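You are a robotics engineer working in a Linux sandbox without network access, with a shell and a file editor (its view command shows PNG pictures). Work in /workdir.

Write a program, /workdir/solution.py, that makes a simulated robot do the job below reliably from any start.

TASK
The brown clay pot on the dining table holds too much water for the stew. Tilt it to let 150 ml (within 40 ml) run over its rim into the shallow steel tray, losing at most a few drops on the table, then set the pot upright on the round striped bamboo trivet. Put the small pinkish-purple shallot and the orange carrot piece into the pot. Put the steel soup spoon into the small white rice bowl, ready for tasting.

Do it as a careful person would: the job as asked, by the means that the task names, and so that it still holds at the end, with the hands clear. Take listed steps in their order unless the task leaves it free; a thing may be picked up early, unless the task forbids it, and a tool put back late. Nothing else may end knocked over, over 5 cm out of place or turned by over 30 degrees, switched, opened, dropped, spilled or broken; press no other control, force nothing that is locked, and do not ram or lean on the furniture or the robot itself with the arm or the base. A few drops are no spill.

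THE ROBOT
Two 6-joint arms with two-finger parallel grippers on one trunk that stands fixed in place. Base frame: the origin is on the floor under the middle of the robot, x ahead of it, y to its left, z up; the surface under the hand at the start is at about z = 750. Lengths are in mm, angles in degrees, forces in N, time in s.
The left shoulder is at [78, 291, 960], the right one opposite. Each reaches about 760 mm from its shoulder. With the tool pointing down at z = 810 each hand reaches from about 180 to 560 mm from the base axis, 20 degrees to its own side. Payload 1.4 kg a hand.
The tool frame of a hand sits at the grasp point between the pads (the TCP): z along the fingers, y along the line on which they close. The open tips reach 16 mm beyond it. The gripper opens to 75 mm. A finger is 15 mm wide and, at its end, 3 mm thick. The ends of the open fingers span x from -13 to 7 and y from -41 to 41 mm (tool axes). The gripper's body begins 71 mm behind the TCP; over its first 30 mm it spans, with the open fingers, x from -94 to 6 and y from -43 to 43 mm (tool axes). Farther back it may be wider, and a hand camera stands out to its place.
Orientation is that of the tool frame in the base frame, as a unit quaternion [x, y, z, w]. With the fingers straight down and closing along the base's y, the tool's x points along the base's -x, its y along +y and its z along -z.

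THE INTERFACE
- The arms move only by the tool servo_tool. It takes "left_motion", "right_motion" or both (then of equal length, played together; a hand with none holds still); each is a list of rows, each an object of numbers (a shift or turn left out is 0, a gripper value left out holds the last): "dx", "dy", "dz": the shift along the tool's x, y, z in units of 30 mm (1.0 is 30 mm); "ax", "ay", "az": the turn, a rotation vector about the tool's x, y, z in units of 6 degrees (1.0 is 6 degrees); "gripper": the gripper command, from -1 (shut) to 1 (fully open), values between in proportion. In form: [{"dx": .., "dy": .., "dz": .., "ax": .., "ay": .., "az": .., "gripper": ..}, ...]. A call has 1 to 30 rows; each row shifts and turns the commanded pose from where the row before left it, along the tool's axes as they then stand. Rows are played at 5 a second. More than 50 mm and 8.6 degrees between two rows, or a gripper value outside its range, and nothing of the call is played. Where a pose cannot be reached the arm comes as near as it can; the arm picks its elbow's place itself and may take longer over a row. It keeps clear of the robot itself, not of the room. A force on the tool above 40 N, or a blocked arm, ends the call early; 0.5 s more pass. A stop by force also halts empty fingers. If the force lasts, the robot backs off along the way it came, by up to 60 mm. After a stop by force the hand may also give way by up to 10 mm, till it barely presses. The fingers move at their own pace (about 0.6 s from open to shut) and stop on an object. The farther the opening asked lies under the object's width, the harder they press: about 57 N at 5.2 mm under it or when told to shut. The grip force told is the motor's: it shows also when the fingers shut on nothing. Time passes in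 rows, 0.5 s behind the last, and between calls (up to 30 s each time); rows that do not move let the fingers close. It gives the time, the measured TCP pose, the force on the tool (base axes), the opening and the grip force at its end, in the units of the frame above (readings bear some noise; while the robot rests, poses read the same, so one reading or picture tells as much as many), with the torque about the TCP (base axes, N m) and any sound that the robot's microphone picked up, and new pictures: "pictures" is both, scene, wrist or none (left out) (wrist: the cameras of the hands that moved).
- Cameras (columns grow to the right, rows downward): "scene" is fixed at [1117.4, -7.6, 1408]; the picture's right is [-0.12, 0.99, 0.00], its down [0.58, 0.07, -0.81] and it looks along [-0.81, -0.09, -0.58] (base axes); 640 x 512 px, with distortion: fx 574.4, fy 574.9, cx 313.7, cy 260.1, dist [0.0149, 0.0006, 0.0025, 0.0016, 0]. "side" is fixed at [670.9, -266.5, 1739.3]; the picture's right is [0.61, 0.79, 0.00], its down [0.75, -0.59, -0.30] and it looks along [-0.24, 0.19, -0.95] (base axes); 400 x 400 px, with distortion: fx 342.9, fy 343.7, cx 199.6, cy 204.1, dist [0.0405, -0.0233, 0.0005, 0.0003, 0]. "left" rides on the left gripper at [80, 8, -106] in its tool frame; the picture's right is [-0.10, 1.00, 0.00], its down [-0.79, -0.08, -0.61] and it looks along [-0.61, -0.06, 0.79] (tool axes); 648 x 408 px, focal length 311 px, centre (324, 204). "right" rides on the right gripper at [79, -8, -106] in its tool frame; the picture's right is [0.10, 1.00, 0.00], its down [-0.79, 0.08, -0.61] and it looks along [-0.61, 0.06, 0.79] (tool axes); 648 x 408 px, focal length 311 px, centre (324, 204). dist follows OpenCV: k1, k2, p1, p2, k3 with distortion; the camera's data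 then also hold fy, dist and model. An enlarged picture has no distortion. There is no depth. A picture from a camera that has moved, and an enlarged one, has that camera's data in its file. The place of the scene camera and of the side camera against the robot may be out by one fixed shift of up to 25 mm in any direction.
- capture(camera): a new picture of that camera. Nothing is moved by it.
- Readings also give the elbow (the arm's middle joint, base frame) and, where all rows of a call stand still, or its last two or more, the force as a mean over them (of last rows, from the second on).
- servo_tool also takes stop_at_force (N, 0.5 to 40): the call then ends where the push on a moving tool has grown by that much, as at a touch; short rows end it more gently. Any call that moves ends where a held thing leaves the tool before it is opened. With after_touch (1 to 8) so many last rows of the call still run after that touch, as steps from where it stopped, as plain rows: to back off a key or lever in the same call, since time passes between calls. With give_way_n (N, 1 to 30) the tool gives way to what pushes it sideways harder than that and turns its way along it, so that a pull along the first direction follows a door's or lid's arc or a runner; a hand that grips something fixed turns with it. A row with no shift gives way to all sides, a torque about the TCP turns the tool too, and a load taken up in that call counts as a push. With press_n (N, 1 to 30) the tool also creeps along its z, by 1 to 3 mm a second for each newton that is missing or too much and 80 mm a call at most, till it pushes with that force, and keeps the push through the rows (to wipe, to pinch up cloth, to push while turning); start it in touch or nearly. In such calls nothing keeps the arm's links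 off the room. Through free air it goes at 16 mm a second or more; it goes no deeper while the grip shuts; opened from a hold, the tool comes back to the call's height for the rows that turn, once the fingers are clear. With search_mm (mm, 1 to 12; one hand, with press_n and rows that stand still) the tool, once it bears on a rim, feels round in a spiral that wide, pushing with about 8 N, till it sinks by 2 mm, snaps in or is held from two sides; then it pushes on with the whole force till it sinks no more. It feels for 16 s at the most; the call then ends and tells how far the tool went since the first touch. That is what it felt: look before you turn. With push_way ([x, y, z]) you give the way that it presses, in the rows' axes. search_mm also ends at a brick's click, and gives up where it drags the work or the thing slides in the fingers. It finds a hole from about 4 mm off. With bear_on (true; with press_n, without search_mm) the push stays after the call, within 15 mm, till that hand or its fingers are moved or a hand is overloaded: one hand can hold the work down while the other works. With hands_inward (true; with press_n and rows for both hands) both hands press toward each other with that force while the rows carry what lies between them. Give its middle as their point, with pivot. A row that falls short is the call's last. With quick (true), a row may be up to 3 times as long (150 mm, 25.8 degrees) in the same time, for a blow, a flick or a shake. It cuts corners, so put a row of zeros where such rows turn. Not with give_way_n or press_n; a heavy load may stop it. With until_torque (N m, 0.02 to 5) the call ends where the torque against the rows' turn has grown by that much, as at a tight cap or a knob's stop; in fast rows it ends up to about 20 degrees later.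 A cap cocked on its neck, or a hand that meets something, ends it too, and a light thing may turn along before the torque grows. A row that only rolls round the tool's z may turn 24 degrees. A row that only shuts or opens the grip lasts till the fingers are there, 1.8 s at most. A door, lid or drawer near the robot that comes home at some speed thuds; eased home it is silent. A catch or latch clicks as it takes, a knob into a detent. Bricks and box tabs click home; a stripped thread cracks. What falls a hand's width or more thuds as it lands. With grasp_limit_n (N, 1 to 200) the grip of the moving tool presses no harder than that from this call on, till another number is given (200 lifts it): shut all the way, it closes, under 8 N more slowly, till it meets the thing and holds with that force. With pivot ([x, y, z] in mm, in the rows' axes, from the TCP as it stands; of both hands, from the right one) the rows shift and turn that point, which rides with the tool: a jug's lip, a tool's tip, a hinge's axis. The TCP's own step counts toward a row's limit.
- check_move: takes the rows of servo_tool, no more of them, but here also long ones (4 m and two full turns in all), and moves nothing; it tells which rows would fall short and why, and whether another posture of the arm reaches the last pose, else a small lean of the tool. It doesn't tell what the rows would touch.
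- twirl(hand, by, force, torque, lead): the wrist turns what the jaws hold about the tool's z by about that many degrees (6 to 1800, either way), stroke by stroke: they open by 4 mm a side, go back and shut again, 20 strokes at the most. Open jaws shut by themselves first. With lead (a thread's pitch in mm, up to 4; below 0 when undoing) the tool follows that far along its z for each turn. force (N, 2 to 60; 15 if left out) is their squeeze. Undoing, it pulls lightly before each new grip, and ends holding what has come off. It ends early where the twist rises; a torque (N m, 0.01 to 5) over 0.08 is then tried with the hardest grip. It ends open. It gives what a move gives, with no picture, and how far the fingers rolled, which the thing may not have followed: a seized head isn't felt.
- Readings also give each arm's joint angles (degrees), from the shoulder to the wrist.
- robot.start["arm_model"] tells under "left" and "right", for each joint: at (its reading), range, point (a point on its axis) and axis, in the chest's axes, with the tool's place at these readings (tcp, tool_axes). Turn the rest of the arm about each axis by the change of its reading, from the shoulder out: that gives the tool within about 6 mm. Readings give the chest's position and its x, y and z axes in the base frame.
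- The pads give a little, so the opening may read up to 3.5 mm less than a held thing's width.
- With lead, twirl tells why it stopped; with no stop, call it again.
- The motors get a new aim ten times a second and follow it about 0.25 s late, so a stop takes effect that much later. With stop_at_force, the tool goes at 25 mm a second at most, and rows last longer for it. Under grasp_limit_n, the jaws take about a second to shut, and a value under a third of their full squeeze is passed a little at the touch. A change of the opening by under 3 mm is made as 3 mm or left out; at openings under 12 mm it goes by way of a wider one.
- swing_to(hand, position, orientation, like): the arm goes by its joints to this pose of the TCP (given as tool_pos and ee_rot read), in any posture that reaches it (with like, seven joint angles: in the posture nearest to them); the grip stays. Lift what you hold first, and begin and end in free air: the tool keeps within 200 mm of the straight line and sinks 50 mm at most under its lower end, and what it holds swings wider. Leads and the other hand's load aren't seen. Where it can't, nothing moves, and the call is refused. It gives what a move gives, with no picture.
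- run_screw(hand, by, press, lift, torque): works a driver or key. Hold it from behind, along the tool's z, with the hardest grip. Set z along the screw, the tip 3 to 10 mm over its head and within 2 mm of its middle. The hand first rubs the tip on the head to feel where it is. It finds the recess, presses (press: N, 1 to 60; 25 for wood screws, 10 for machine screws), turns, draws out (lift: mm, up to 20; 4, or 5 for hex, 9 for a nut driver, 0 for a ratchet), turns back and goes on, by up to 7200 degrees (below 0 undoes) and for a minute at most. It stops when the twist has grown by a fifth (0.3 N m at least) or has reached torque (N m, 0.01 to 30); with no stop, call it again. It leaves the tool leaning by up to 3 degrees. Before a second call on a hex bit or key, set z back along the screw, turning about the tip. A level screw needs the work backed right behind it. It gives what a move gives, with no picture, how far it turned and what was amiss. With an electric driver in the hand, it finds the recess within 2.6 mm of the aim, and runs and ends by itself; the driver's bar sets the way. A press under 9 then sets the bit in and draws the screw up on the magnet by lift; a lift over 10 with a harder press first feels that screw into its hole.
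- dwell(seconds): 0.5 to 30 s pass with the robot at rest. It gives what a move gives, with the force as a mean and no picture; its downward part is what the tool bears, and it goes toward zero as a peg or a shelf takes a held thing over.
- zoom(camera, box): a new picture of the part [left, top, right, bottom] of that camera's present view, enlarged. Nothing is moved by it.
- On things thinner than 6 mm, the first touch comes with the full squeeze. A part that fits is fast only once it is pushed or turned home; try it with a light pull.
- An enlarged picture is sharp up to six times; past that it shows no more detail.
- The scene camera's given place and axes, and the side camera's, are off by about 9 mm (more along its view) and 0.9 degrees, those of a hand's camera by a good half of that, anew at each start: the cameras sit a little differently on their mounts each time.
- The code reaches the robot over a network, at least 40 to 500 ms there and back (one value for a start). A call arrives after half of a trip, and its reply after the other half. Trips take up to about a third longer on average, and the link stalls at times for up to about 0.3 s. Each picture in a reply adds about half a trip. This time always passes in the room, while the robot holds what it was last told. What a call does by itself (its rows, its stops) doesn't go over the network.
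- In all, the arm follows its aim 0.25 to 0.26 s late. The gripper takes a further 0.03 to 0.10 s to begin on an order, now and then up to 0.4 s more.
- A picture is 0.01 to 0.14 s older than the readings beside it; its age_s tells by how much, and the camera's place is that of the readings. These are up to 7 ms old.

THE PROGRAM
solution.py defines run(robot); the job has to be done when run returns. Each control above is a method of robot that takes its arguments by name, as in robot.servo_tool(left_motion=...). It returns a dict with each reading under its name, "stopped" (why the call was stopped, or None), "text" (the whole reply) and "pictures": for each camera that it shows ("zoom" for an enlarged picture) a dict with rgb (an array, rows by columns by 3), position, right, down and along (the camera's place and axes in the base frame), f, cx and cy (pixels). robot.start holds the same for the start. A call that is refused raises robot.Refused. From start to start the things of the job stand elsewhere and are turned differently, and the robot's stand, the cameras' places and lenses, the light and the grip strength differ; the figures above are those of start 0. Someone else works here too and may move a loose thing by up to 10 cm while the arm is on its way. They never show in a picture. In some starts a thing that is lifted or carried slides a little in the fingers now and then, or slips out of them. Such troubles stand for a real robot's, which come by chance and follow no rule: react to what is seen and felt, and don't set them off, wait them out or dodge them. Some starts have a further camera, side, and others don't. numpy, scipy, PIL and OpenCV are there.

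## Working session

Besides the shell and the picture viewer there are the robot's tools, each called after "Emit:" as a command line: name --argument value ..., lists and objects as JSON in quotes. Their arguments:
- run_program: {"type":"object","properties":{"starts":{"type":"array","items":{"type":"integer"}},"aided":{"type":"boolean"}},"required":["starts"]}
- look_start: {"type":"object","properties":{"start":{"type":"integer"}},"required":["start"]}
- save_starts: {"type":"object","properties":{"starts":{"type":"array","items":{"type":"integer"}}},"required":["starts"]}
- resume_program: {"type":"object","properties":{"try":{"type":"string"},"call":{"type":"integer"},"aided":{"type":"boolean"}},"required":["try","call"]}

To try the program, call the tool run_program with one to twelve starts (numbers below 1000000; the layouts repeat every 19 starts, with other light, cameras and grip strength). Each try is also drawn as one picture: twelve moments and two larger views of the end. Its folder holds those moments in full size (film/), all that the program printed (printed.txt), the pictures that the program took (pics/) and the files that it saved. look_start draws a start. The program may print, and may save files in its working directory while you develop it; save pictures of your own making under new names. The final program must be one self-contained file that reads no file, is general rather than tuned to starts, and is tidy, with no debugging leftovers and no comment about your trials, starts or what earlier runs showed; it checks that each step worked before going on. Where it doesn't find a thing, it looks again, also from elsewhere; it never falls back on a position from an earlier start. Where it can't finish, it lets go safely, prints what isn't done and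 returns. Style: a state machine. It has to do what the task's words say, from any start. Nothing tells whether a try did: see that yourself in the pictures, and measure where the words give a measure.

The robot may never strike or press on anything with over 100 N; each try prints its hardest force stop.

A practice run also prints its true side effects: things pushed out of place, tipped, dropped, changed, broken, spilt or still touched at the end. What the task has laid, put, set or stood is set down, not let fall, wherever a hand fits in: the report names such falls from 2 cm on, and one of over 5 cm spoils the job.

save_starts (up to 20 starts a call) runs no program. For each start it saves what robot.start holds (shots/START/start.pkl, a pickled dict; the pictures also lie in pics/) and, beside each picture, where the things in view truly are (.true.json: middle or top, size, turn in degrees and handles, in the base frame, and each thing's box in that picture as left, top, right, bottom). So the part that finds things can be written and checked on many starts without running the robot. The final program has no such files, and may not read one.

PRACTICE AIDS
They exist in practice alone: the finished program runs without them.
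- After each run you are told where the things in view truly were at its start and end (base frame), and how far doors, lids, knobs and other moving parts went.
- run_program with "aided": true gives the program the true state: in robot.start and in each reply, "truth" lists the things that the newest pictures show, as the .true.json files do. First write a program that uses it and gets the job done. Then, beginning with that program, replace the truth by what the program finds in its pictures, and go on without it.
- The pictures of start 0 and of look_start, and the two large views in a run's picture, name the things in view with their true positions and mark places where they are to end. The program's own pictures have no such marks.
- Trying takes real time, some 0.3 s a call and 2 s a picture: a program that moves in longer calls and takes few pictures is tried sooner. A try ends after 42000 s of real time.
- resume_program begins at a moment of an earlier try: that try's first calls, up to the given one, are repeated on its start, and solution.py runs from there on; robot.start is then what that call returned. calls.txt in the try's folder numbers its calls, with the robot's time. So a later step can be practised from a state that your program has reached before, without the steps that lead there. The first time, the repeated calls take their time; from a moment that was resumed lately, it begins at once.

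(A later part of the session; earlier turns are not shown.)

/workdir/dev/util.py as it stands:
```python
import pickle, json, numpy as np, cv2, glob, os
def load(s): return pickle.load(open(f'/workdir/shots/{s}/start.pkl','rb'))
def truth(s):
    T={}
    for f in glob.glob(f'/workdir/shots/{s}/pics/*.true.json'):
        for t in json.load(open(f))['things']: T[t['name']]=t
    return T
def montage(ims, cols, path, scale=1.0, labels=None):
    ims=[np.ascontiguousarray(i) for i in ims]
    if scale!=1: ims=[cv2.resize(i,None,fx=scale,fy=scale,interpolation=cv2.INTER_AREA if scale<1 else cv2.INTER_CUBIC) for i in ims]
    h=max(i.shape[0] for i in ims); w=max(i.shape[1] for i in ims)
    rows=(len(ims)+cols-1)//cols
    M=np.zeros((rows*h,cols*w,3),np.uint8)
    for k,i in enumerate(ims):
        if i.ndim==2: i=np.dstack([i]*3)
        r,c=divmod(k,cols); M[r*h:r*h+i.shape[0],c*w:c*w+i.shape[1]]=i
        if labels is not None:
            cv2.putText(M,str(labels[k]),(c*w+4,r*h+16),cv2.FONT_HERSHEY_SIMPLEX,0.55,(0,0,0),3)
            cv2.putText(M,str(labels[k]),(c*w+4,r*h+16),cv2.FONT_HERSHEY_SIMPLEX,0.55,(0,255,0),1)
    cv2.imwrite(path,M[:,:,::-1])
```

View /workdir/view/scene0.png

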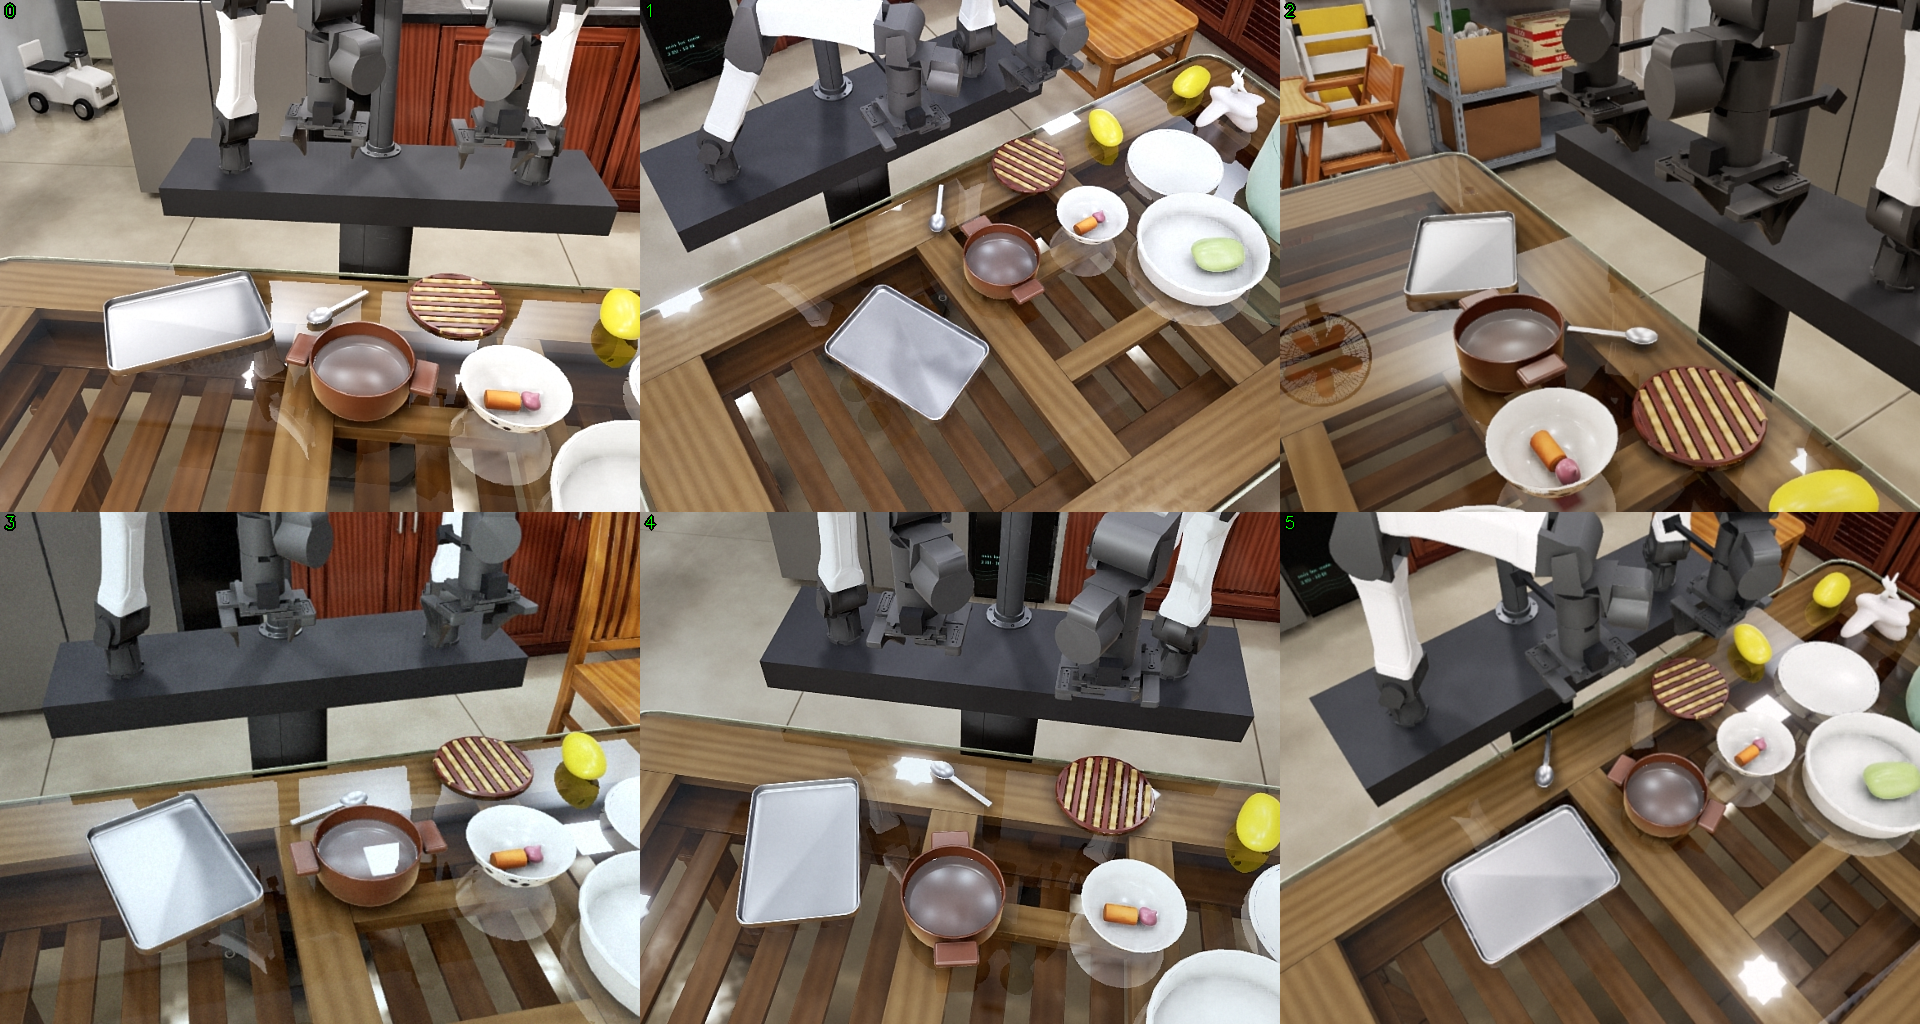

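View /workdir/view/scene6.png

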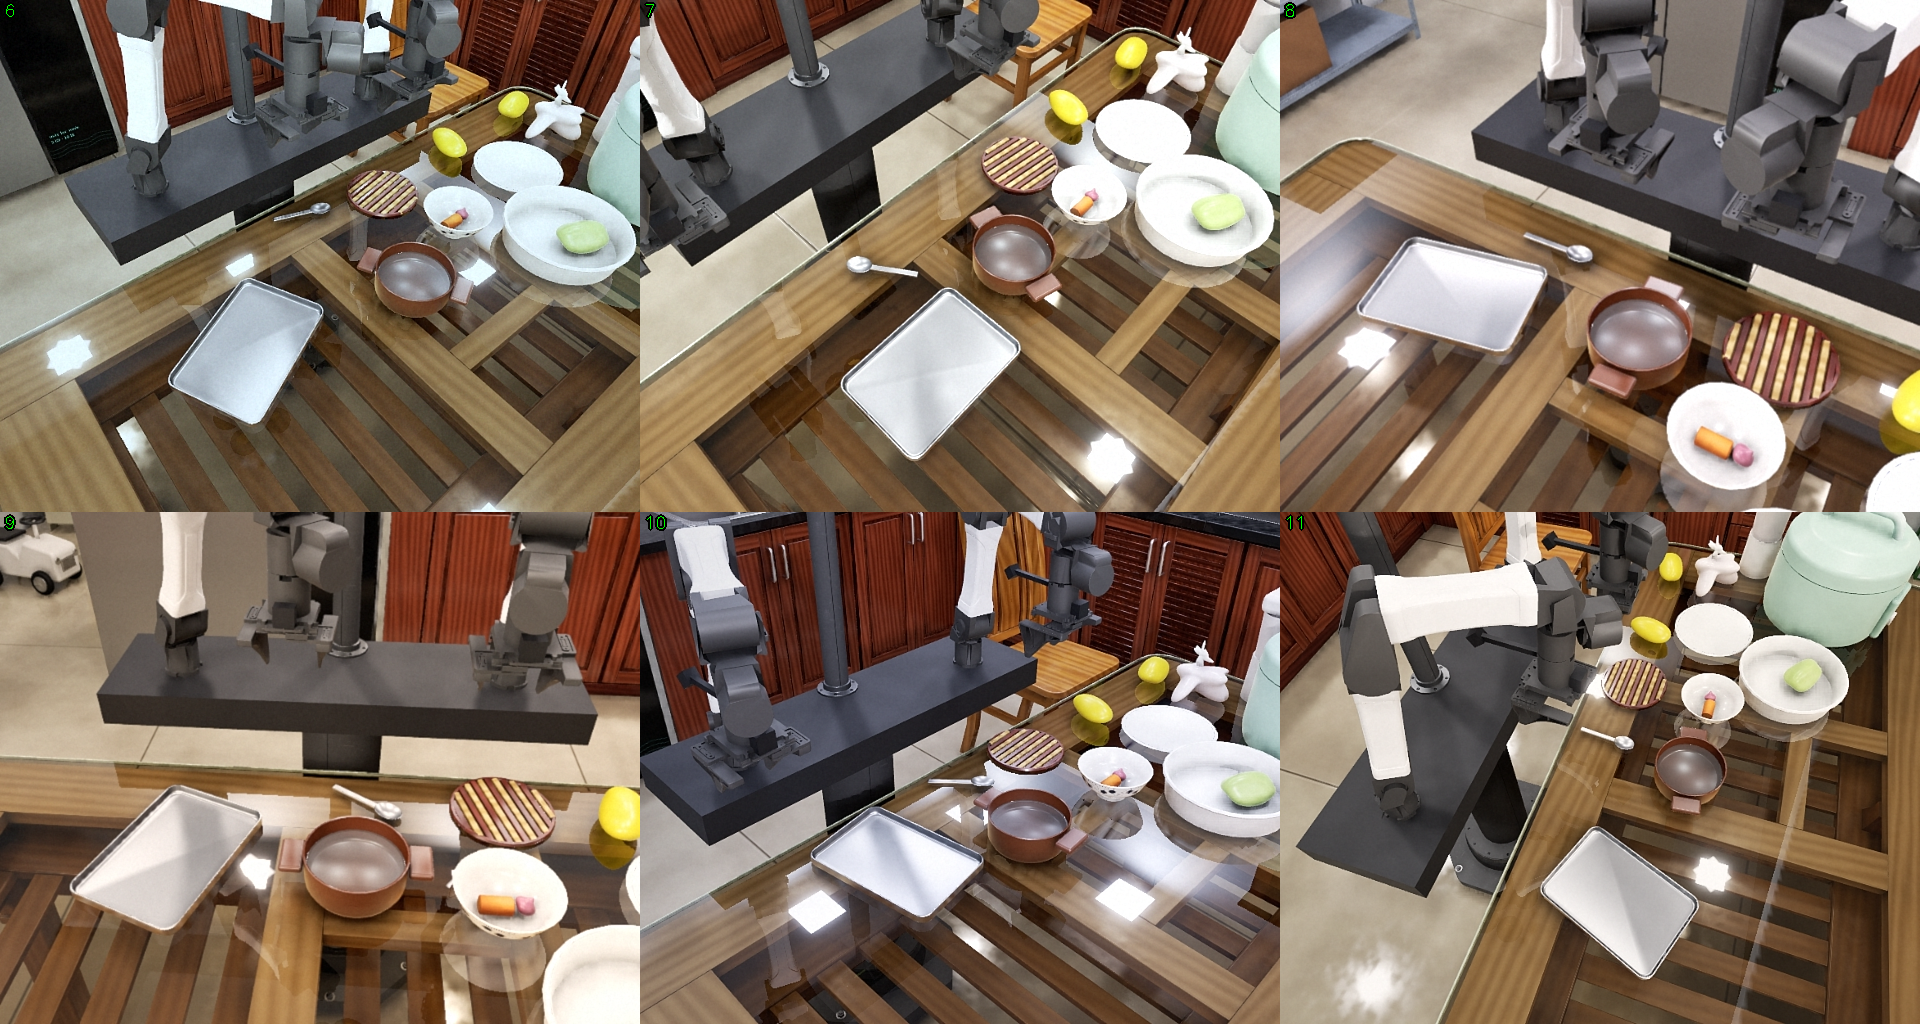

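View /workdir/view/scene12.png

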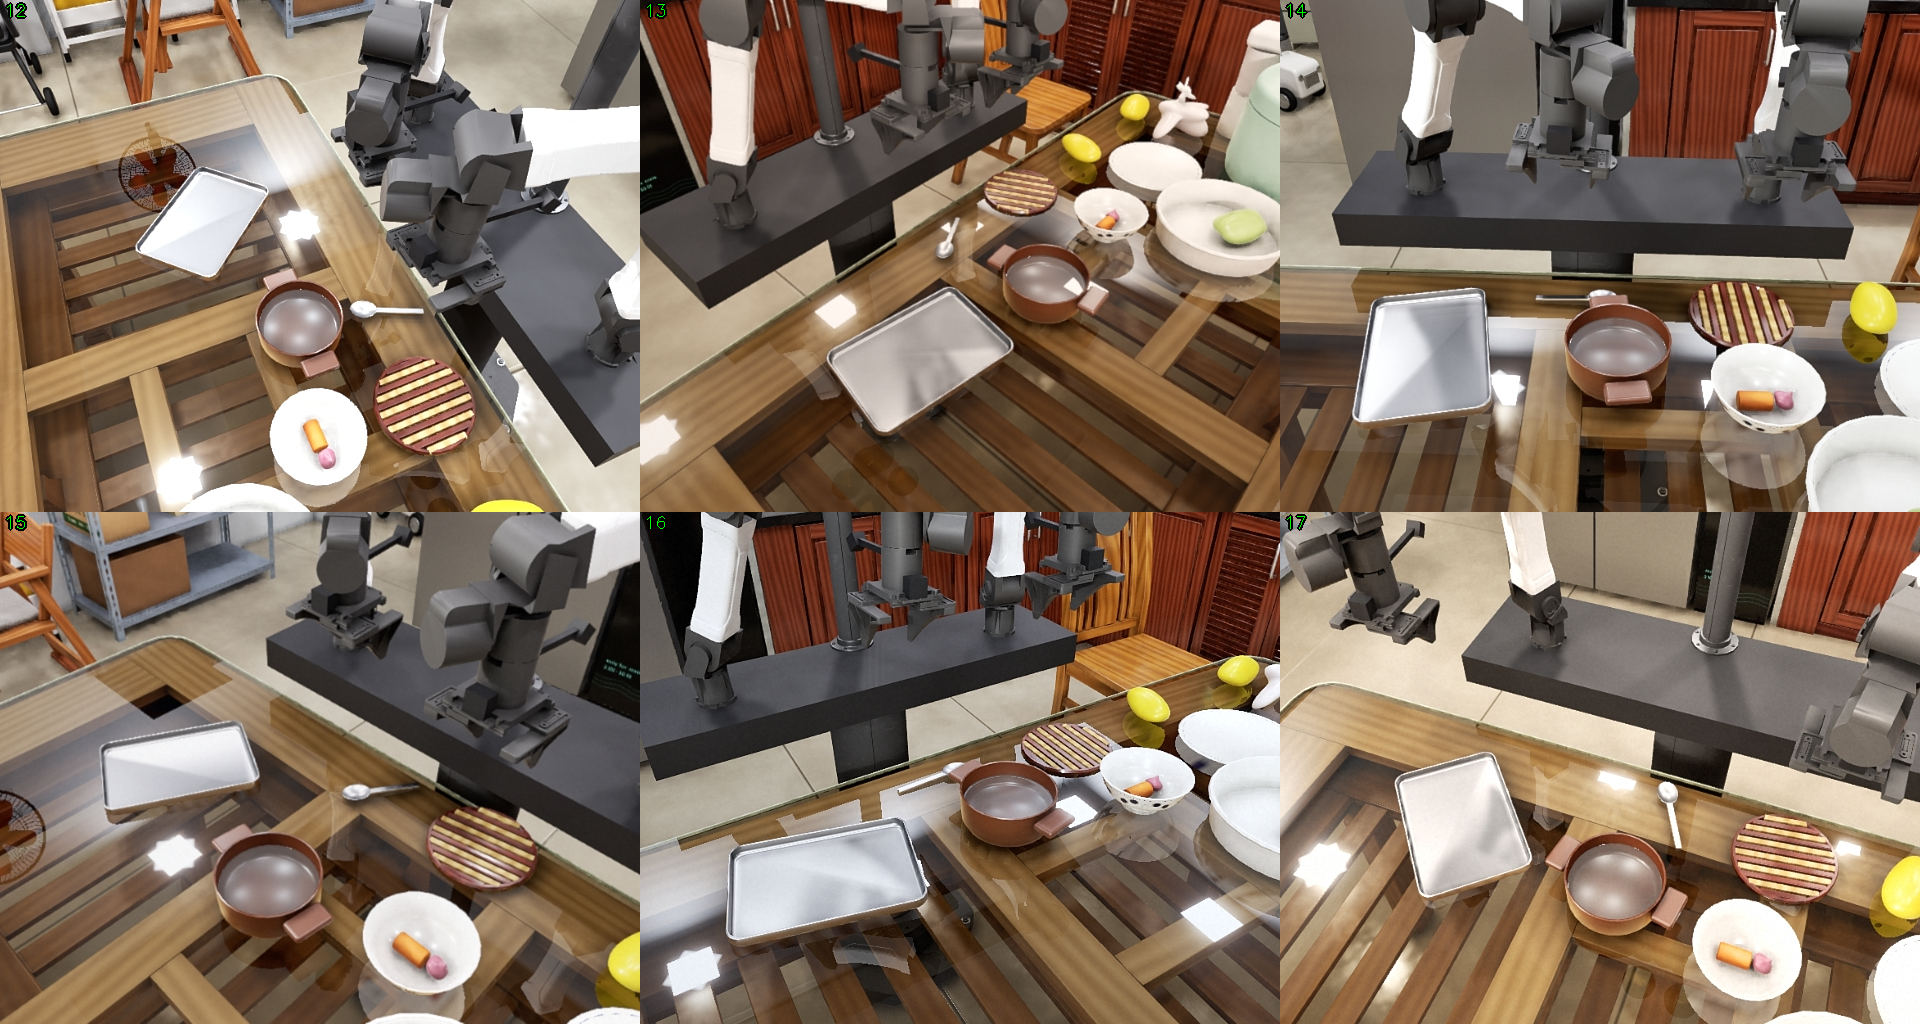

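```bash
cd /workdir; cat > solution.py <<'E'
import numpy as np, time
def proj(p, X):
    d=np.array(X,float)-p['position']
    z=d@p['along']
    return np.array([p['cx']+p['f']*(d@p['right'])/z, p['cy']+p['f']*(d@p['down'])/z]), z
def run(robot):
    S=robot.start
    print([k for k in dir(robot) if not k.startswith('_')])
    T={t['name']:t for t in S['truth']} if isinstance(S['truth'],list) else S['truth']
    print(S['truth'])
    for cam in ['scene','side']:
        p=S['pictures'][cam]
        for n,h in [('clay pot',125),('rice bowl',90),('soup spoon',90),('steel tray',170),('bamboo trivet',100)]:
            if cam=='side' and n not in('clay pot','rice bowl'): continue
            uv,z=proj(p,T[n]['centre']); r=h*p['f']/z
            box=[int(uv[0]-r),int(uv[1]-r),int(uv[0]+r),int(uv[1]+r)]
            o=robot.zoom(camera=cam,box=box)
            q=o['pictures']['zoom']
            print(n,box,{a:(b if a!='rgb' else b.shape) for a,b in q.items()})
            print(list(o.keys())); print(o['text'][:300])
    o=robot.zoom(camera='left',box=[200,150,420,330])
    print({a:(b if a!='rgb' else b.shape) for a,b in o['pictures']['zoom'].items()})
    o=robot.zoom(camera='scene',box=[0,0,640,512])
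    print({a:(b if a!='rgb' else b.shape) for a,b in o['pictures']['zoom'].items()})
    o=robot.zoom(camera='scene',box=[200,0,600,200])
    print({a:(b if a!='rgb' else b.shape) for a,b in o['pictures']['zoom'].items()})
    o=robot.capture(camera='left'); print(o['text'])
    o=robot.check_move(right_motion=[{'dx':-5},{'dx':-15}]); print(o)
    o=robot.servo_tool(right_motion=[{'gripper':-1}]*5,pictures='wrist'); print(o['text'])
    o=robot.dwell(seconds=0.5); print(o['text'])
E
```

```text
(no output)
```

Emit:
run_program --starts '[0]' --aided true

```text
start 0: the program ran to its end; ended at 11 s after 14 calls; force stops 0; side effects: none; picture: runs/002_start0/film.png
truly, at the start (base frame, mm): clay pot middle [539.0, -16.0, 780.0], turned 78.0 degrees; steel tray middle [429.0, -312.0, 759.0], turned -64.0 degrees; bamboo trivet middle [340.0, 140.0, 754.0], turned 1.0 degrees; shallot middle [566.0, 220.0, 778.0], turned 79.0 degrees; carrot piece middle [570.0, 179.0, 775.0], turned 90.0 degrees; soup spoon middle [368.0, -60.0, 754.0], turned -45.0 degrees; rice bowl middle [570.0, 190.0, 782.0], turned 90.0 degrees; yellow mango middle [370.0, 400.0, 778.0], turned 160.0 degrees
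truly, at the end (base frame, mm): clay pot middle [539.0, -16.0, 780.0], turned 78.0 degrees; steel tray middle [429.0, -312.0, 759.0], turned -64.0 degrees; bamboo trivet middle [340.0, 140.0, 754.0], turned 1.0 degrees; shallot middle [566.0, 220.0, 778.0], turned 79.0 degrees; carrot piece middle [570.0, 179.0, 775.0], turned 90.0 degrees; soup spoon middle [368.0, -60.0, 754.0], turned -45.0 degrees; rice bowl middle [570.0, 190.0, 782.0], turned 90.0 degrees; yellow mango middle [370.0, 400.0, 778.0], turned 160.0 degrees
: [260.0, 180.0, 18.0], 'yaw': -64.0, 'tilt': 0, 'foot_top_z': [750.0, 768.0]}, {'name': 'bamboo trivet', 'centre': [340.0, 140.0, 754.0], 'size': [166.0, 166.0, 8.0], 'yaw': 1.0, 'tilt': 0, 'foot_top_z': [750.0, 758.0]}, {'name': 'shallot', 'centre': [566.0, 220.0, 778.0], 'size': [32.0, 28.0, 27.0], 'yaw': 79.0, 'tilt': 39, 'foot_top_z': [754.0, 801.0]}, {'name': 'carrot piece', 'centre': [570.0, 179.0, 775.0], 'size': [45.0, 25.0, 25.0], 'yaw': 90.0, 'tilt': 0, 'foot_top_z': [763.0, 788.0]}, {'name': 'soup spoon', 'centre': [368.0, -60.0, 754.0], 'size': [136.0, 36.0, 9.0], 'yaw': -45.0, 'tilt': 0, 'foot_top_z': [750.0, 759.0]}, {'name': 'rice bowl', 'centre': [570.0, 190.0, 782.0], 'size': [144.0, 144.0, 63.0], 'yaw': 90.0, 'tilt': 0, 'foot_top_z': [750.0, 813.0]}, {'name': 'yellow mango', 'centre': [370.0, 400.0, 778.0], 'size': [120.0, 70.0, 57.0], 'yaw': 160.0, 'tilt': 0, 'foot_top_z': [750.0, 807.0]}], 'pictures': {}}
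time_s: 9.3
left_tool_pos: [294.4, 161.0, 1003.8]
left_ee_rot: [0.0, 1.0, 0.003, 0.003]
left_wrist_force: [-0.3, 0.3, -0.9]
left_mean force: [-0.21, -0.09, 0.0]
left_torque: [-0.01, 0.01, 0.01]
left_width: 74.9
left_grip_force: 0.1
left_joint angles: [26.7, 8.6, 0.0, 89.9, 81.4, 90.4, 26.8]
left_elbow: [113.0, 273.0, 1221.1]
right_tool_pos: [261.4, -80.5, 1003.8]
right_ee_rot: [-0.002, 1.0, 0.0, 0.003]
right_wrist_force: [0.4, -0.3, -0.2]
right_mean force: [0.05, 0.01, 0.2]
right_torque: [0.0, 0.01, 0.02]
right_width: 0.0
right_grip_force: 40.8
right_joint angles: [41.9, 12.5, 0.0, 85.1, 82.0, 90.2, 41.8]
right_elbow: [117.8, -248.0, 1217.9]
right joints allow a turn about the tool's z of: [70.0, -170.0]
chest position: [0.2, 0.0, 960.1]
chest axes: [[1.0, 0.0, 0.0], [0.0, 1.0, 0.0], [0.0, 0.0, 1.0]]
time_s: 10.9
left_tool_pos: [294.4, 161.0, 1003.8]
left_ee_rot: [0.0, 1.0, 0.003, 0.003]
left_wrist_force: [-0.5, 0.8, 0.4]
left_mean force: [-0.04, -0.01, -0.23]
left_torque: [0.0, 0.03, 0.0]
left_width: 74.9
left_grip_force: 0.1
left_joint angles: [26.7, 8.6, 0.0, 89.9, 81.4, 90.4, 26.8]
left_elbow: [113.0, 273.0, 1221.1]
right_tool_pos: [261.4, -80.5, 1003.8]
right_ee_rot: [-0.002, 1.0, 0.0, 0.003]
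right_wrist_force: [0.2, 0.7, 0.3]
right_mean force: [0.19, 0.16, 0.25]
right_torque: [-0.02, -0.04, 0.0]
right_width: 0.0
right_grip_force: 41.0
right_joint angles: [41.9, 12.5, 0.0, 85.1, 82.0, 90.2, 41.8]
right_elbow: [117.8, -248.0, 1217.9]
chest position: [0.2, 0.0, 960.1]
chest axes: [[1.0, 0.0, 0.0], [0.0, 1.0, 0.0], [0.0, 0.0, 1.0]]
```

```bash
cd /workdir; ls -R runs/002_start0; cut -c1-900 runs/002_start0/printed.txt | grep -v "^left_\|^right_\|^chest" | head -70; cat runs/002_start0/calls.txt
```

```text
runs/002_start0:
calls.txt
film
film.png
pics
printed.txt
solution.py

runs/002_start0/film:
00_0s.png
01_0s.png
02_5s.png
03_5s.png
04_5s.png
05_5s.png
06_11s.png
07_11s.png
08_11s.png
09_11s.png
10_11s.png
11_11s.png

runs/002_start0/pics:
000_left.json
000_left.png
000_right.json
000_right.png
000_scene.json
000_scene.png
000_side.json
000_side.png
001_zoom.json
001_zoom.png
002_zoom.json
002_zoom.png
003_zoom.json
003_zoom.png
004_zoom.json
004_zoom.png
005_zoom.json
005_zoom.png
006_zoom.json
006_zoom.png
007_zoom.json
007_zoom.png
008_zoom.json
008_zoom.png
009_zoom.json
009_zoom.png
011_zoom.json
011_zoom.png
012_left.json
012_left.png
014_right.json
014_right.png
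['Refused', 'start']
[{'name': 'clay pot', 'centre': [539.0, -16.0, 780.0], 'size': [214.0, 143.0, 60.0], 'yaw': 78.0, 'tilt': 0, 'foot_top_z': [750.0, 810.0]}, {'name': 'steel tray', 'centre': [429.0, -312.0, 759.0], 'size': [260.0, 180.0, 18.0], 'yaw': -64.0, 'tilt': 0, 'foot_top_z': [750.0, 768.0]}, {'name': 'bamboo trivet', 'centre': [340.0, 140.0, 754.0], 'size': [166.0, 166.0, 8.0], 'yaw': 1.0, 'tilt': 0, 'foot_top_z': [750.0, 758.0]}, {'name': 'shallot', 'centre': [566.0, 220.0, 778.0], 'size': [32.0, 28.0, 27.0], 'yaw': 79.0, 'tilt': 39, 'foot_top_z': [754.0, 801.0]}, {'name': 'carrot piece', 'centre': [570.0, 179.0, 775.0], 'size': [45.0, 25.0, 25.0], 'yaw': 90.0, 'tilt': 0, 'foot_top_z': [763.0, 788.0]}, {'name': 'soup spoon', 'centre': [368.0, -60.0, 754.0], 'size': [136.0, 36.0, 9.0], 'yaw': -45.0, 'tilt': 0, 'foot_top_z': [750.0, 759.0]}, {'name': 'rice bowl', 'centre': [570.0, 190.0, 782.0], 's
clay pot [267, 293, 440, 465] {'position': array([1117.4,   -7.6, 1408. ]), 'right': array([-0.1158,  0.9933,  0.    ]), 'down': array([ 0.5802,  0.0677, -0.8117]), 'along': array([-0.8062, -0.094 , -0.5841]), 'f': 1719.1, 'cx': 201.1, 'cy': -98.2, 'age_s': 0.09, 'rgb': (512, 640, 3)}
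['stopped', 'text', '2.99 times; it has an f, cx and cy of its own', 'truth', 'pictures']
2.99 times; it has an f, cx and cy of its own
rice bowl [437, 343, 568, 474] {'position': array([1117.4,   -7.6, 1408. ]), 'right': array([-0.1158,  0.9933,  0.    ]), 'down': array([ 0.5802,  0.0677, -0.8117]), 'along': array([-0.8062, -0.094 , -0.5841]), 'f': 2257.3, 'cx': -417.6, 'cy': -322.6, 'age_s': 0.078, 'rgb': (512, 640, 3)}
['stopped', 'text', '3.93 times; it has an f, cx and cy of its own', 'truth', 'pictures']
3.93 times; it has an f, cx and cy of its own
soup spoon [281, 261, 385, 365] {'position': array([1117.4,   -7.6, 1408. ]), 'right': array([-0.1158,  0.9933,  0.    ]), 'down': array([ 0.5802,  0.0677, -0.8117]), 'along': array([-0.8062, -0.094 , -0.5841]), 'f': 2835.4, 'cx': 224.7, 'cy': -4.5, 'age_s': 0.1, 'rgb': (512, 640, 3)}
['stopped', 'text', '4.94 times; it has an f, cx and cy of its own', 'truth', 'pictures']
4.94 times; it has an f, cx and cy of its own
steel tray [79, 222, 282, 425] {'position': array([1117.4,   -7.6, 1408. ]), 'right': array([-0.1158,  0.9933,  0.    ]), 'down': array([ 0.5802,  0.0677, -0.8117]), 'along': array([-0.8062, -0.094 , -0.5841]), 'f': 1452.6, 'cx': 656.7, 'cy': 96.6, 'age_s': 0.095, 'rgb': (512, 640, 3)}
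['stopped', 'text', '2.53 times; it has an f, cx and cy of its own', 'truth', 'pictures']
2.53 times; it has an f, cx and cy of its own
bamboo trivet [392, 254, 508, 369] {'position': array([1117.4,   -7.6, 1408. ]), 'right': array([-0.1158,  0.9933,  0.    ]), 'down': array([ 0.5802,  0.0677, -0.8117]), 'along': array([-0.8062, -0.094 , -0.5841]), 'f': 2564.6, 'cx': -286.8, 'cy': 27.7, 'age_s': 0.091, 'rgb': (512, 640, 3)}
['stopped', 'text', '4.46 times; it has an f, cx and cy of its own', 'truth', 'pictures']
4.46 times; it has an f, cx and cy of its own
clay pot [196, 177, 283, 263] {'position': array([ 670.9, -266.5, 1739.3]), 'right': array([0.6146, 0.7888, 0.    ]), 'down': array([ 0.7513, -0.5853, -0.305 ]), 'along': array([-0.2406,  0.1874, -0.9524]), 'f': 1580.3, 'cx': 16.4, 'cy': 127.0, 'age_s': 0.093, 'rgb': (400, 400, 3)}
['stopped', 'text', '4.61 times; it has an f, cx and cy of its own', 'truth', 'pictures']
4.61 times; it has an f, cx and cy of its own
rice bowl [269, 156, 329, 217] {'position': array([ 670.9, -266.5, 1739.3]), 'right': array([0.6146, 0.7888, 0.    ]), 'down': array([ 0.7513, -0.5853, -0.305 ]), 'along': array([-0.2406,  0.1874, -0.9524]), 'f': 2260.0, 'cx': -452.5, 'cy': 315.5, 'age_s': 0.072, 'rgb': (400, 400, 3)}
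['stopped', 'text', '6.59 times; it has an f, cx and cy of its own', 'truth', 'pictures']
6.59 times; it has an f, cx and cy of its own
{'position': array([ 214.9,  167.2, 1109.4]), 'right': array([0.0968, 0.9953, 0.0063]), 'down': array([ 0.7844, -0.0801,  0.615 ]), 'along': array([ 0.6127, -0.0546, -0.7884]), 'f': 704.1, 'cx': 355.7, 'cy': 122.4, 'age_s': 0.096, 'rgb': (408, 648, 3)}
{'position': array([1117.4,   -7.6, 1408. ]), 'right': array([-0.1158,  0.9933,  0.    ]), 'down': array([ 0.5802,  0.0677, -0.8117]), 'along': array([-0.8062, -0.094 , -0.5841]), 'f': 576.4, 'cx': 314.5, 'cy': 260.9, 'age_s': 0.078, 'rgb': (512, 640, 3)}
{'position': array([1117.4,   -7.6, 1408. ]), 'right': array([-0.1158,  0.9933,  0.    ]), 'down': array([ 0.5802,  0.0677, -0.8117]), 'along': array([-0.8062, -0.094 , -0.5841]), 'f': 922.4, 'cx': 182.7, 'cy': 419.9, 'age_s': 0.08, 'rgb': (512, 640, 3)}
taken
{'stopped': None, 'text': 'right hand would fall short: row 1, 2 (row 1: joint 4 at its end (1 is at the shoulder); short by 67.0 mm and 0.0 degrees; no clear posture reaches the last pose from here)', 'right hand would fall short': 'row 1, 2 (row 1: joint 4 at its end (1 is at the shoulder); short by 67.0 mm and 0.0 degrees; no clear posture reaches the last pose from here)', 'truth': [{'name': 'clay pot', 'centre': [539.0, -16.0, 780.0], 'size': [214.0, 143.0, 60.0], 'yaw': 78.0, 'tilt': 0, 'foot_top_z': [750.0, 810.0]}, {'name': 'steel tray', 'centre': [429.0, -312.0, 759.0], 'size': [260.0, 180.0, 18.0], 'yaw': -64.0, 'tilt': 0, 'foot_top_z': [750.0, 768.0]}, {'name': 'bamboo trivet', 'centre': [340.0, 140.0, 754.0], 'size': [166.0, 166.0, 8.0], 'yaw': 1.0, 'tilt': 0, 'foot_top_z': [750.0, 758.0]}, {'name': 'shallot', 'centre': [566.0, 220.0, 778.0], 'size': [32.0, 28.0, 27.0],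 'yaw'
time_s: 9.3
right joints allow a turn about the tool's z of: [70.0, -170.0]
time_s: 10.9
1 0.3 s zoom
2 0.9 s zoom
3 1.5 s zoom
4 2.1 s zoom
5 2.7 s zoom
6 3.3 s zoom
7 3.9 s zoom
8 4.5 s zoom
9 5.1 s zoom
10 5.7 s zoom
11 6.3 s capture
12 7.0 s check_move
13 9.3 s servo_tool
14 10.9 s dwell
```

```bash
cd /workdir/dev; python3 -c "
from util import *
R='../runs/002_start0/pics/'
rd=lambda n: cv2.imread(R+n)[:,:,::-1]
montage([rd(f'00{i}_zoom.png') for i in range(1,7)],3,'../view/a.png')
montage([rd('011_zoom.png'),rd('014_right.png'),rd('012_left.png'),rd('008_zoom.png')],2,'../view/b.png')
"
```

```text
(no output)
```

View /workdir/view/a.png

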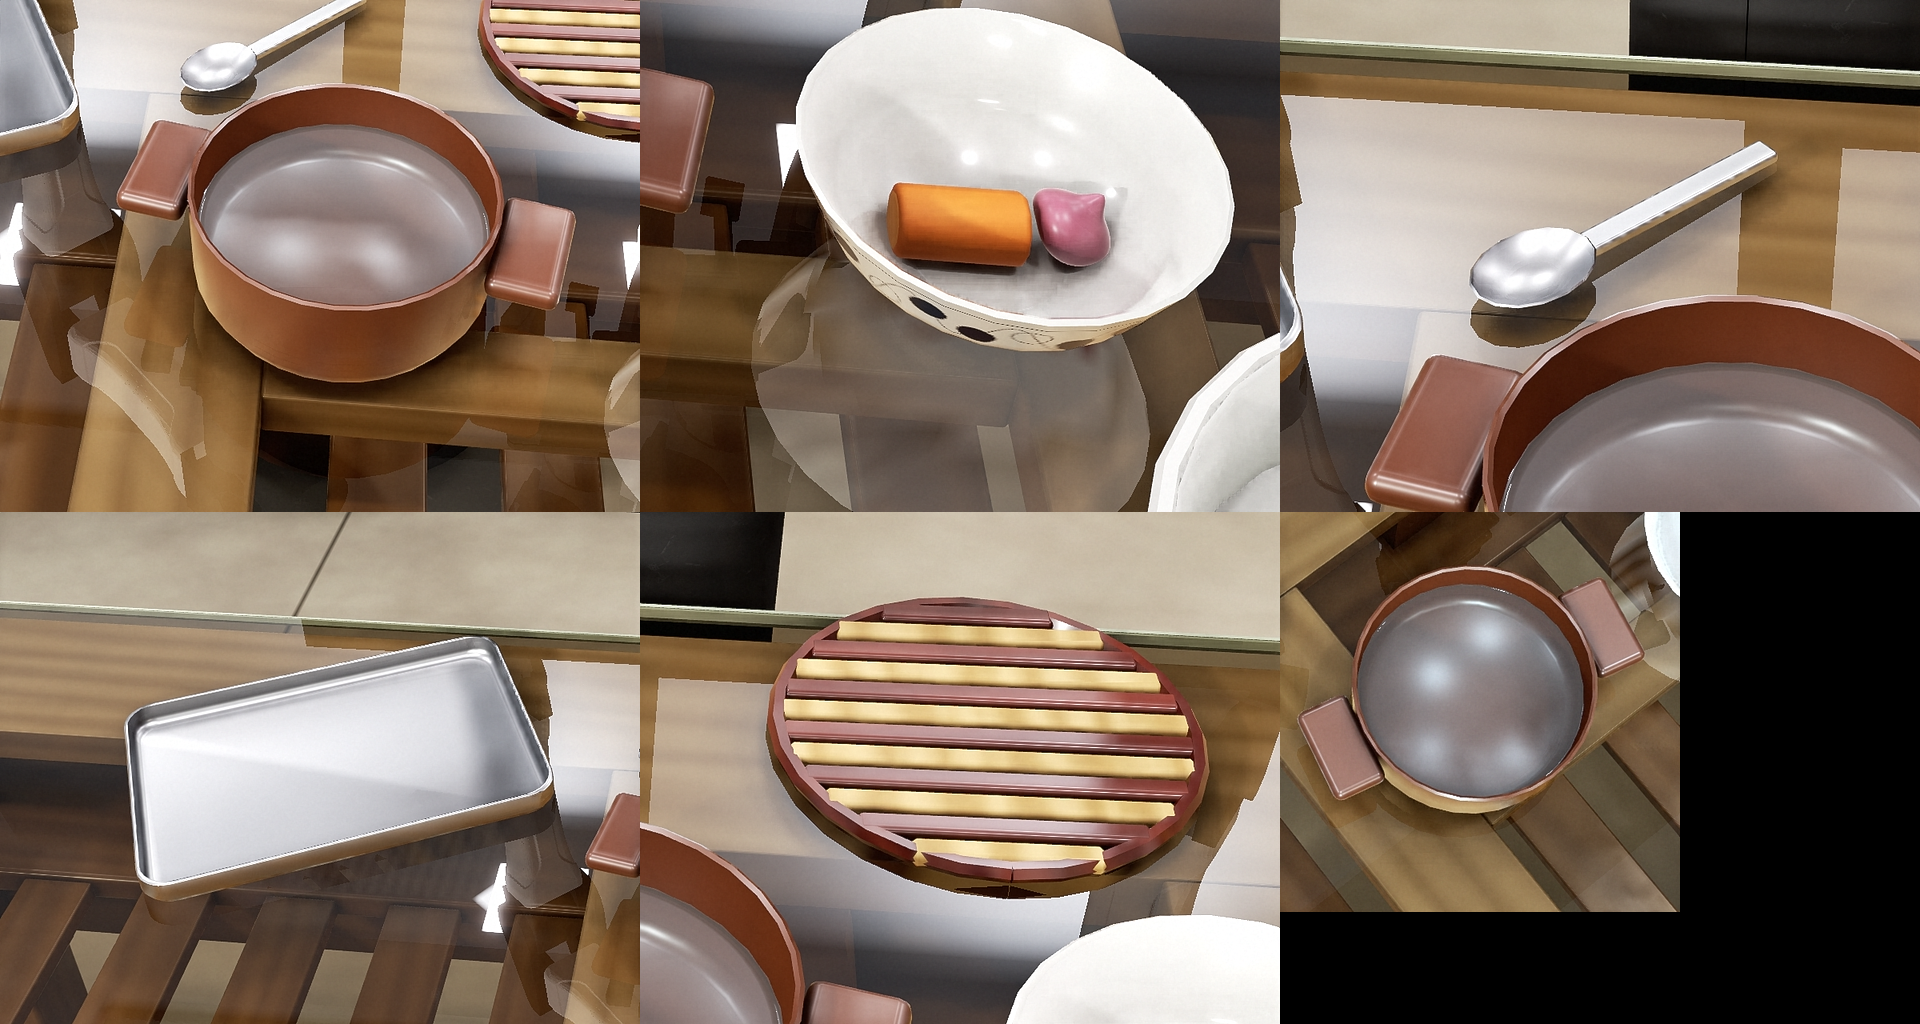

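View /workdir/view/b.png

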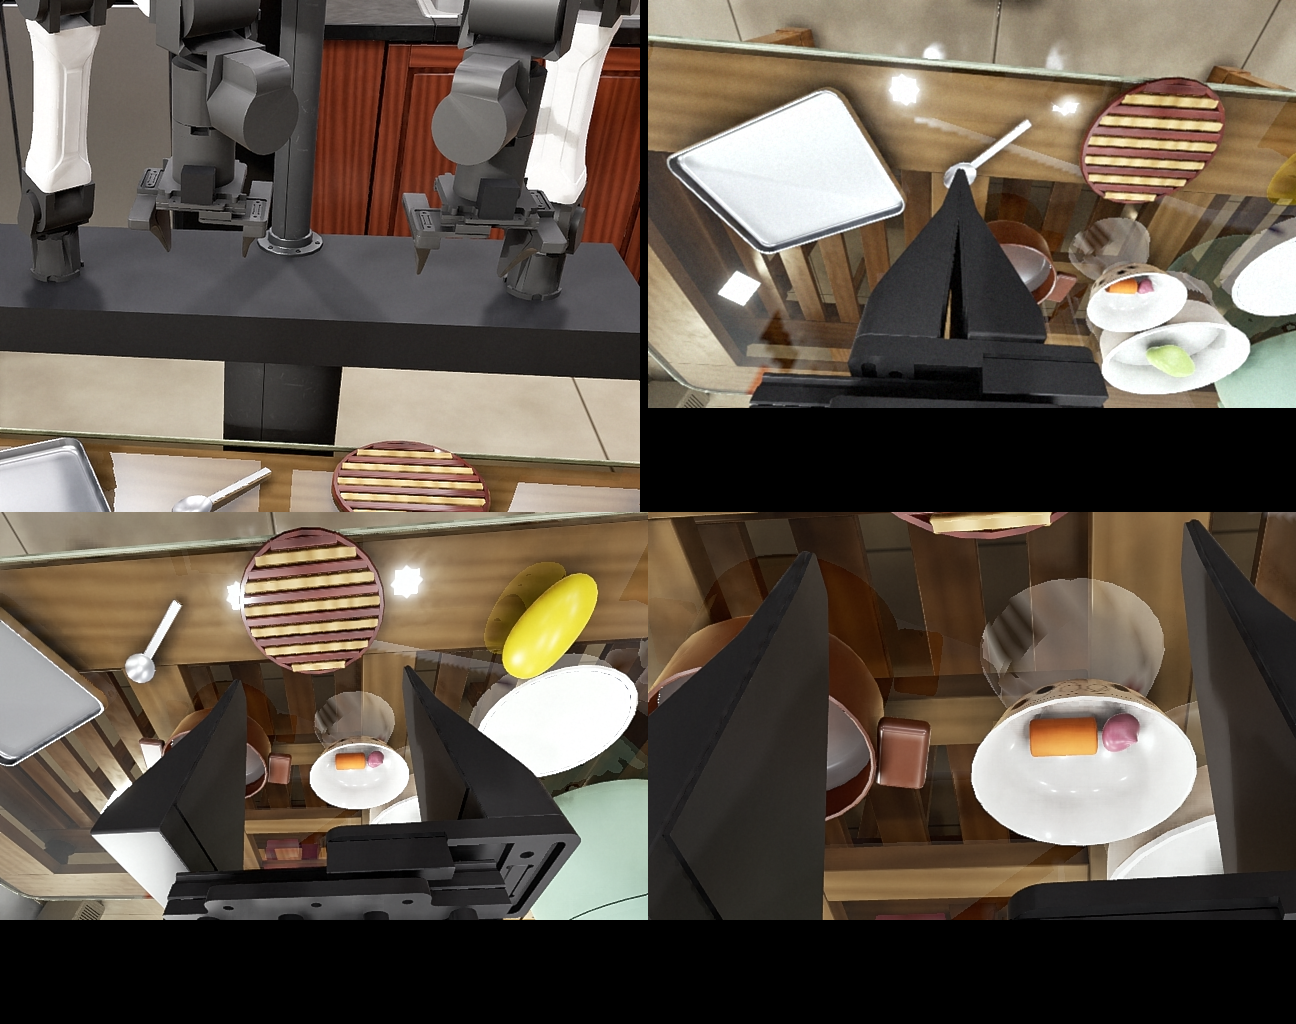

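```bash
cd /workdir/dev; cat > kin0.py <<'E'
from util import *
from scipy.spatial.transform import Rotation as Rot
np.set_printoptions(precision=2,suppress=True,linewidth=160)
for s in [0,1,4,7,10,15]:
    S=load(s)
    for side in ['left','right']:
        m=S['arm_model'][side]; P=np.array(m['point']); A=np.array(m['axis']); q=np.array(m['at'])
        Rt=np.array(m['tool_axes']); tcp=np.array(m['tcp'])
        n=A[1]; u=np.cross(n,[0,0,1.0])
        f=lambda X: np.array([(X-P[0])@u,(X-P[0])@n,X[2]])
        # wrist centre
        M=np.array([A[5],-A[6]]).T; t=np.linalg.lstsq(M,P[6]-P[5],rcond=None)[0]; W=P[5]+t[0]*A[5]; W2=P[6]+t[1]*A[6]
        a,b,c,w=f(P[1]),f(P[3]),f(P[4]),f(W)
        ang=lambda d: np.degrees(np.arctan2(d[0],d[2]))
        R=Rot.from_quat(S[side+'_ee_rot']).as_matrix()
        print(s,side,q,'az',round(np.degrees(np.arctan2(u[1],u[0])),2),'sh',a,'L',np.array([np.linalg.norm(b-a),np.linalg.norm(c-b),np.linalg.norm(w-c)]),'off',np.array([ang(b-a)-q[1],ang(c-b)-q[1]-q[3],(ang(w-c)-q[1]-q[3]-q[4]+180)%360-180]),'lat',round(w[1],2),'tcp',Rt@(tcp-W),'roll',Rt@A[6], round(np.linalg.norm(W-W2),2))
print(S['arm_model']['left']['range'])
# hand camera in tool frame
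for s in range(6):
    S=load(s)
    for side in ['left','right']:
        R=Rot.from_quat(S[side+'_ee_rot']).as_matrix(); p=np.array(S[side+'_tool_pos']); c=S['pictures'][side]
        print(s,side,R.T@(c['position']-p),np.round(R.T@c['right'],3).tolist(),np.round(R.T@c['along'],3).tolist(),c['f'],c['cx'],c['cy'])
montage([load(s)['pictures']['right']['rgb'] for s in range(9)],3,'../view/a.png',labels=range(9))
E
python3 kin0.py
```

```text
0 left [26.75  8.62  0.   89.86 81.42 90.37 26.76] az -26.76 sh [19.95 -0.02  0.  ] L [263.99 252.26  73.96] off [  0.01 -13.76  -0.03] lat 0.06 tcp [ 44.1   -0.01 166.35] roll [ 0.  0. -1.] 0.05
0 right [41.95 12.54  0.   85.12 82.03 90.21 41.77] az 41.94 sh [20.04  0.01  0.  ] L [263.99 252.17  74.02] off [ -0.01 -13.76  -0.04] lat 0.03 tcp [ 43.93  -0.03 166.3 ] roll [-0. -0.  1.] 0.05
1 left [ 6.76  1.12  0.   98.25 80.79 90.34  6.77] az -6.77 sh [20.04 -0.04  0.  ] L [263.95 252.19  73.99] off [ -0.01 -13.78  -0.06] lat 0.01 tcp [ 44.02   0.02 166.31] roll [ 0. -0. -1.] 0.04
1 right [48.74 27.33  0.   64.94 87.46 89.54 48.6 ] az 48.74 sh [19.98 -0.03  0.  ] L [263.99 252.23  74.08] off [  0.01 -13.77   0.  ] lat 0.01 tcp [ 43.97   0.03 166.26] roll [-0.  0.  1.] 0.05
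4 left [26.87  8.84  0.   89.64 81.39 90.32 26.98] az -26.87 sh [19.99 -0.07  0.  ] L [264.03 252.27  73.99] off [ -0.   -13.76   0.02] lat 0.05 tcp [ 44.    -0.03 166.31] roll [ 0.  0. -1.] 0.01
4 right [40.81 10.93  0.   82.04 86.9  90.12 40.52] az 40.81 sh [19.99  0.05  0.  ] L [263.99 252.25  73.99] off [  0.   -13.75   0.02] lat -0.03 tcp [ 44.02   0.07 166.27] roll [ 0. -0.  1.] 0.02
7 left [31.   15.74  0.   81.04 82.9  89.91 30.78] az -31.0 sh [19.96 -0.02  0.  ] L [264.   252.35  74.02] off [  0.   -13.77   0.02] lat -0.0 tcp [ 44.01  -0.01 166.31] roll [ 0.  0. -1.] 0.02
7 right [-29.5    5.04   0.    94.3   80.35  90.38 -29.41] az -29.5 sh [19.97  0.04  0.  ] L [264.02 252.29  74.01] off [  0.   -13.75  -0.01] lat 0.03 tcp [ 44.    -0.01 166.24] roll [-0.  0.  1.] 0.03
10 left [11.43  6.92  0.   91.79 81.08 89.6  11.44] az -11.43 sh [20.   -0.04  0.  ] L [264.03 252.27  74.05] off [  0.   -13.76   0.04] lat 0.03 tcp [ 44.02  -0.06 166.26] roll [-0.  0. -1.] 0.07
10 right [-21.76   6.09   0.    93.31  80.77  90.73 -21.62] az -21.76 sh [20.02  0.02  0.  ] L [263.99 252.25  73.98] off [ -0.   -13.77   0.02] lat 0.0 tcp [ 44.01   0.02 166.36] roll [-0. -0.  1.] 0.02
15 left [27.06  8.75  0.   89.75 81.51 89.67 26.93] az -27.06 sh [19.99 -0.    0.  ] L [263.97 252.28  74.  ] off [ -0.01 -13.78   0.02] lat 0.02 tcp [ 43.95  -0.03 166.33] roll [ 0.  0. -1.] 0.0
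15 right [39.79  8.51  0.   85.06 85.92 89.59 39.78] az 39.79 sh [20.03 -0.02  0.  ] L [264.   252.2   73.95] off [ -0.   -13.76  -0.  ] lat 0.02 tcp [ 43.99   0.04 166.36] roll [-0. -0.  1.] 0.0
[[-148.0, 173.0], [-88.0, 118.0], [0.0, 0.0], [2.0, 175.0], [-88.0, 88.0], [2.0, 178.0], [-118.0, 118.0]]
0 left [  78.98    6.83 -105.88] [-0.098, 0.995, 0.0] [-0.609, -0.06, 0.791] 310.7 324.0 204.0
0 right [  78.69   -6.97 -106.19] [0.097, 0.995, 0.001] [-0.609, 0.059, 0.791] 310.7 324.0 204.0
1 left [  80.41    8.04 -106.09] [-0.099, 0.995, 0.0] [-0.61, -0.061, 0.79] 310.7 324.0 204.0
1 right [  79.84   -8.79 -106.06] [0.097, 0.995, -0.001] [-0.611, 0.06, 0.79] 310.7 324.0 204.0
2 left [  78.7     7.05 -105.96] [-0.098, 0.995, 0.001] [-0.61, -0.06, 0.79] 310.7 324.0 204.0
2 right [  79.34   -7.08 -106.06] [0.097, 0.995, -0.0] [-0.61, 0.059, 0.79] 310.7 324.0 204.0
3 left [  80.03    8.78 -106.1 ] [-0.095, 0.996, -0.002] [-0.609, -0.056, 0.791] 310.7 324.0 204.0
3 right [  80.16   -8.34 -106.13] [0.099, 0.995, -0.003] [-0.61, 0.063, 0.79] 310.7 324.0 204.0
4 left [  80.06    8.48 -106.09] [-0.098, 0.995, -0.0] [-0.61, -0.06, 0.79] 310.7 324.0 204.0
4 right [  79.83   -8.42 -106.42] [0.096, 0.995, 0.0] [-0.609, 0.059, 0.791] 310.7 324.0 204.0
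5 left [  80.88    7.97 -105.75] [-0.097, 0.995, -0.002] [-0.609, -0.058, 0.791] 310.7 324.0 204.0
5 right [  79.4    -8.9  -106.14] [0.099, 0.995, -0.001] [-0.609, 0.061, 0.791] 310.7 324.0 204.0
```

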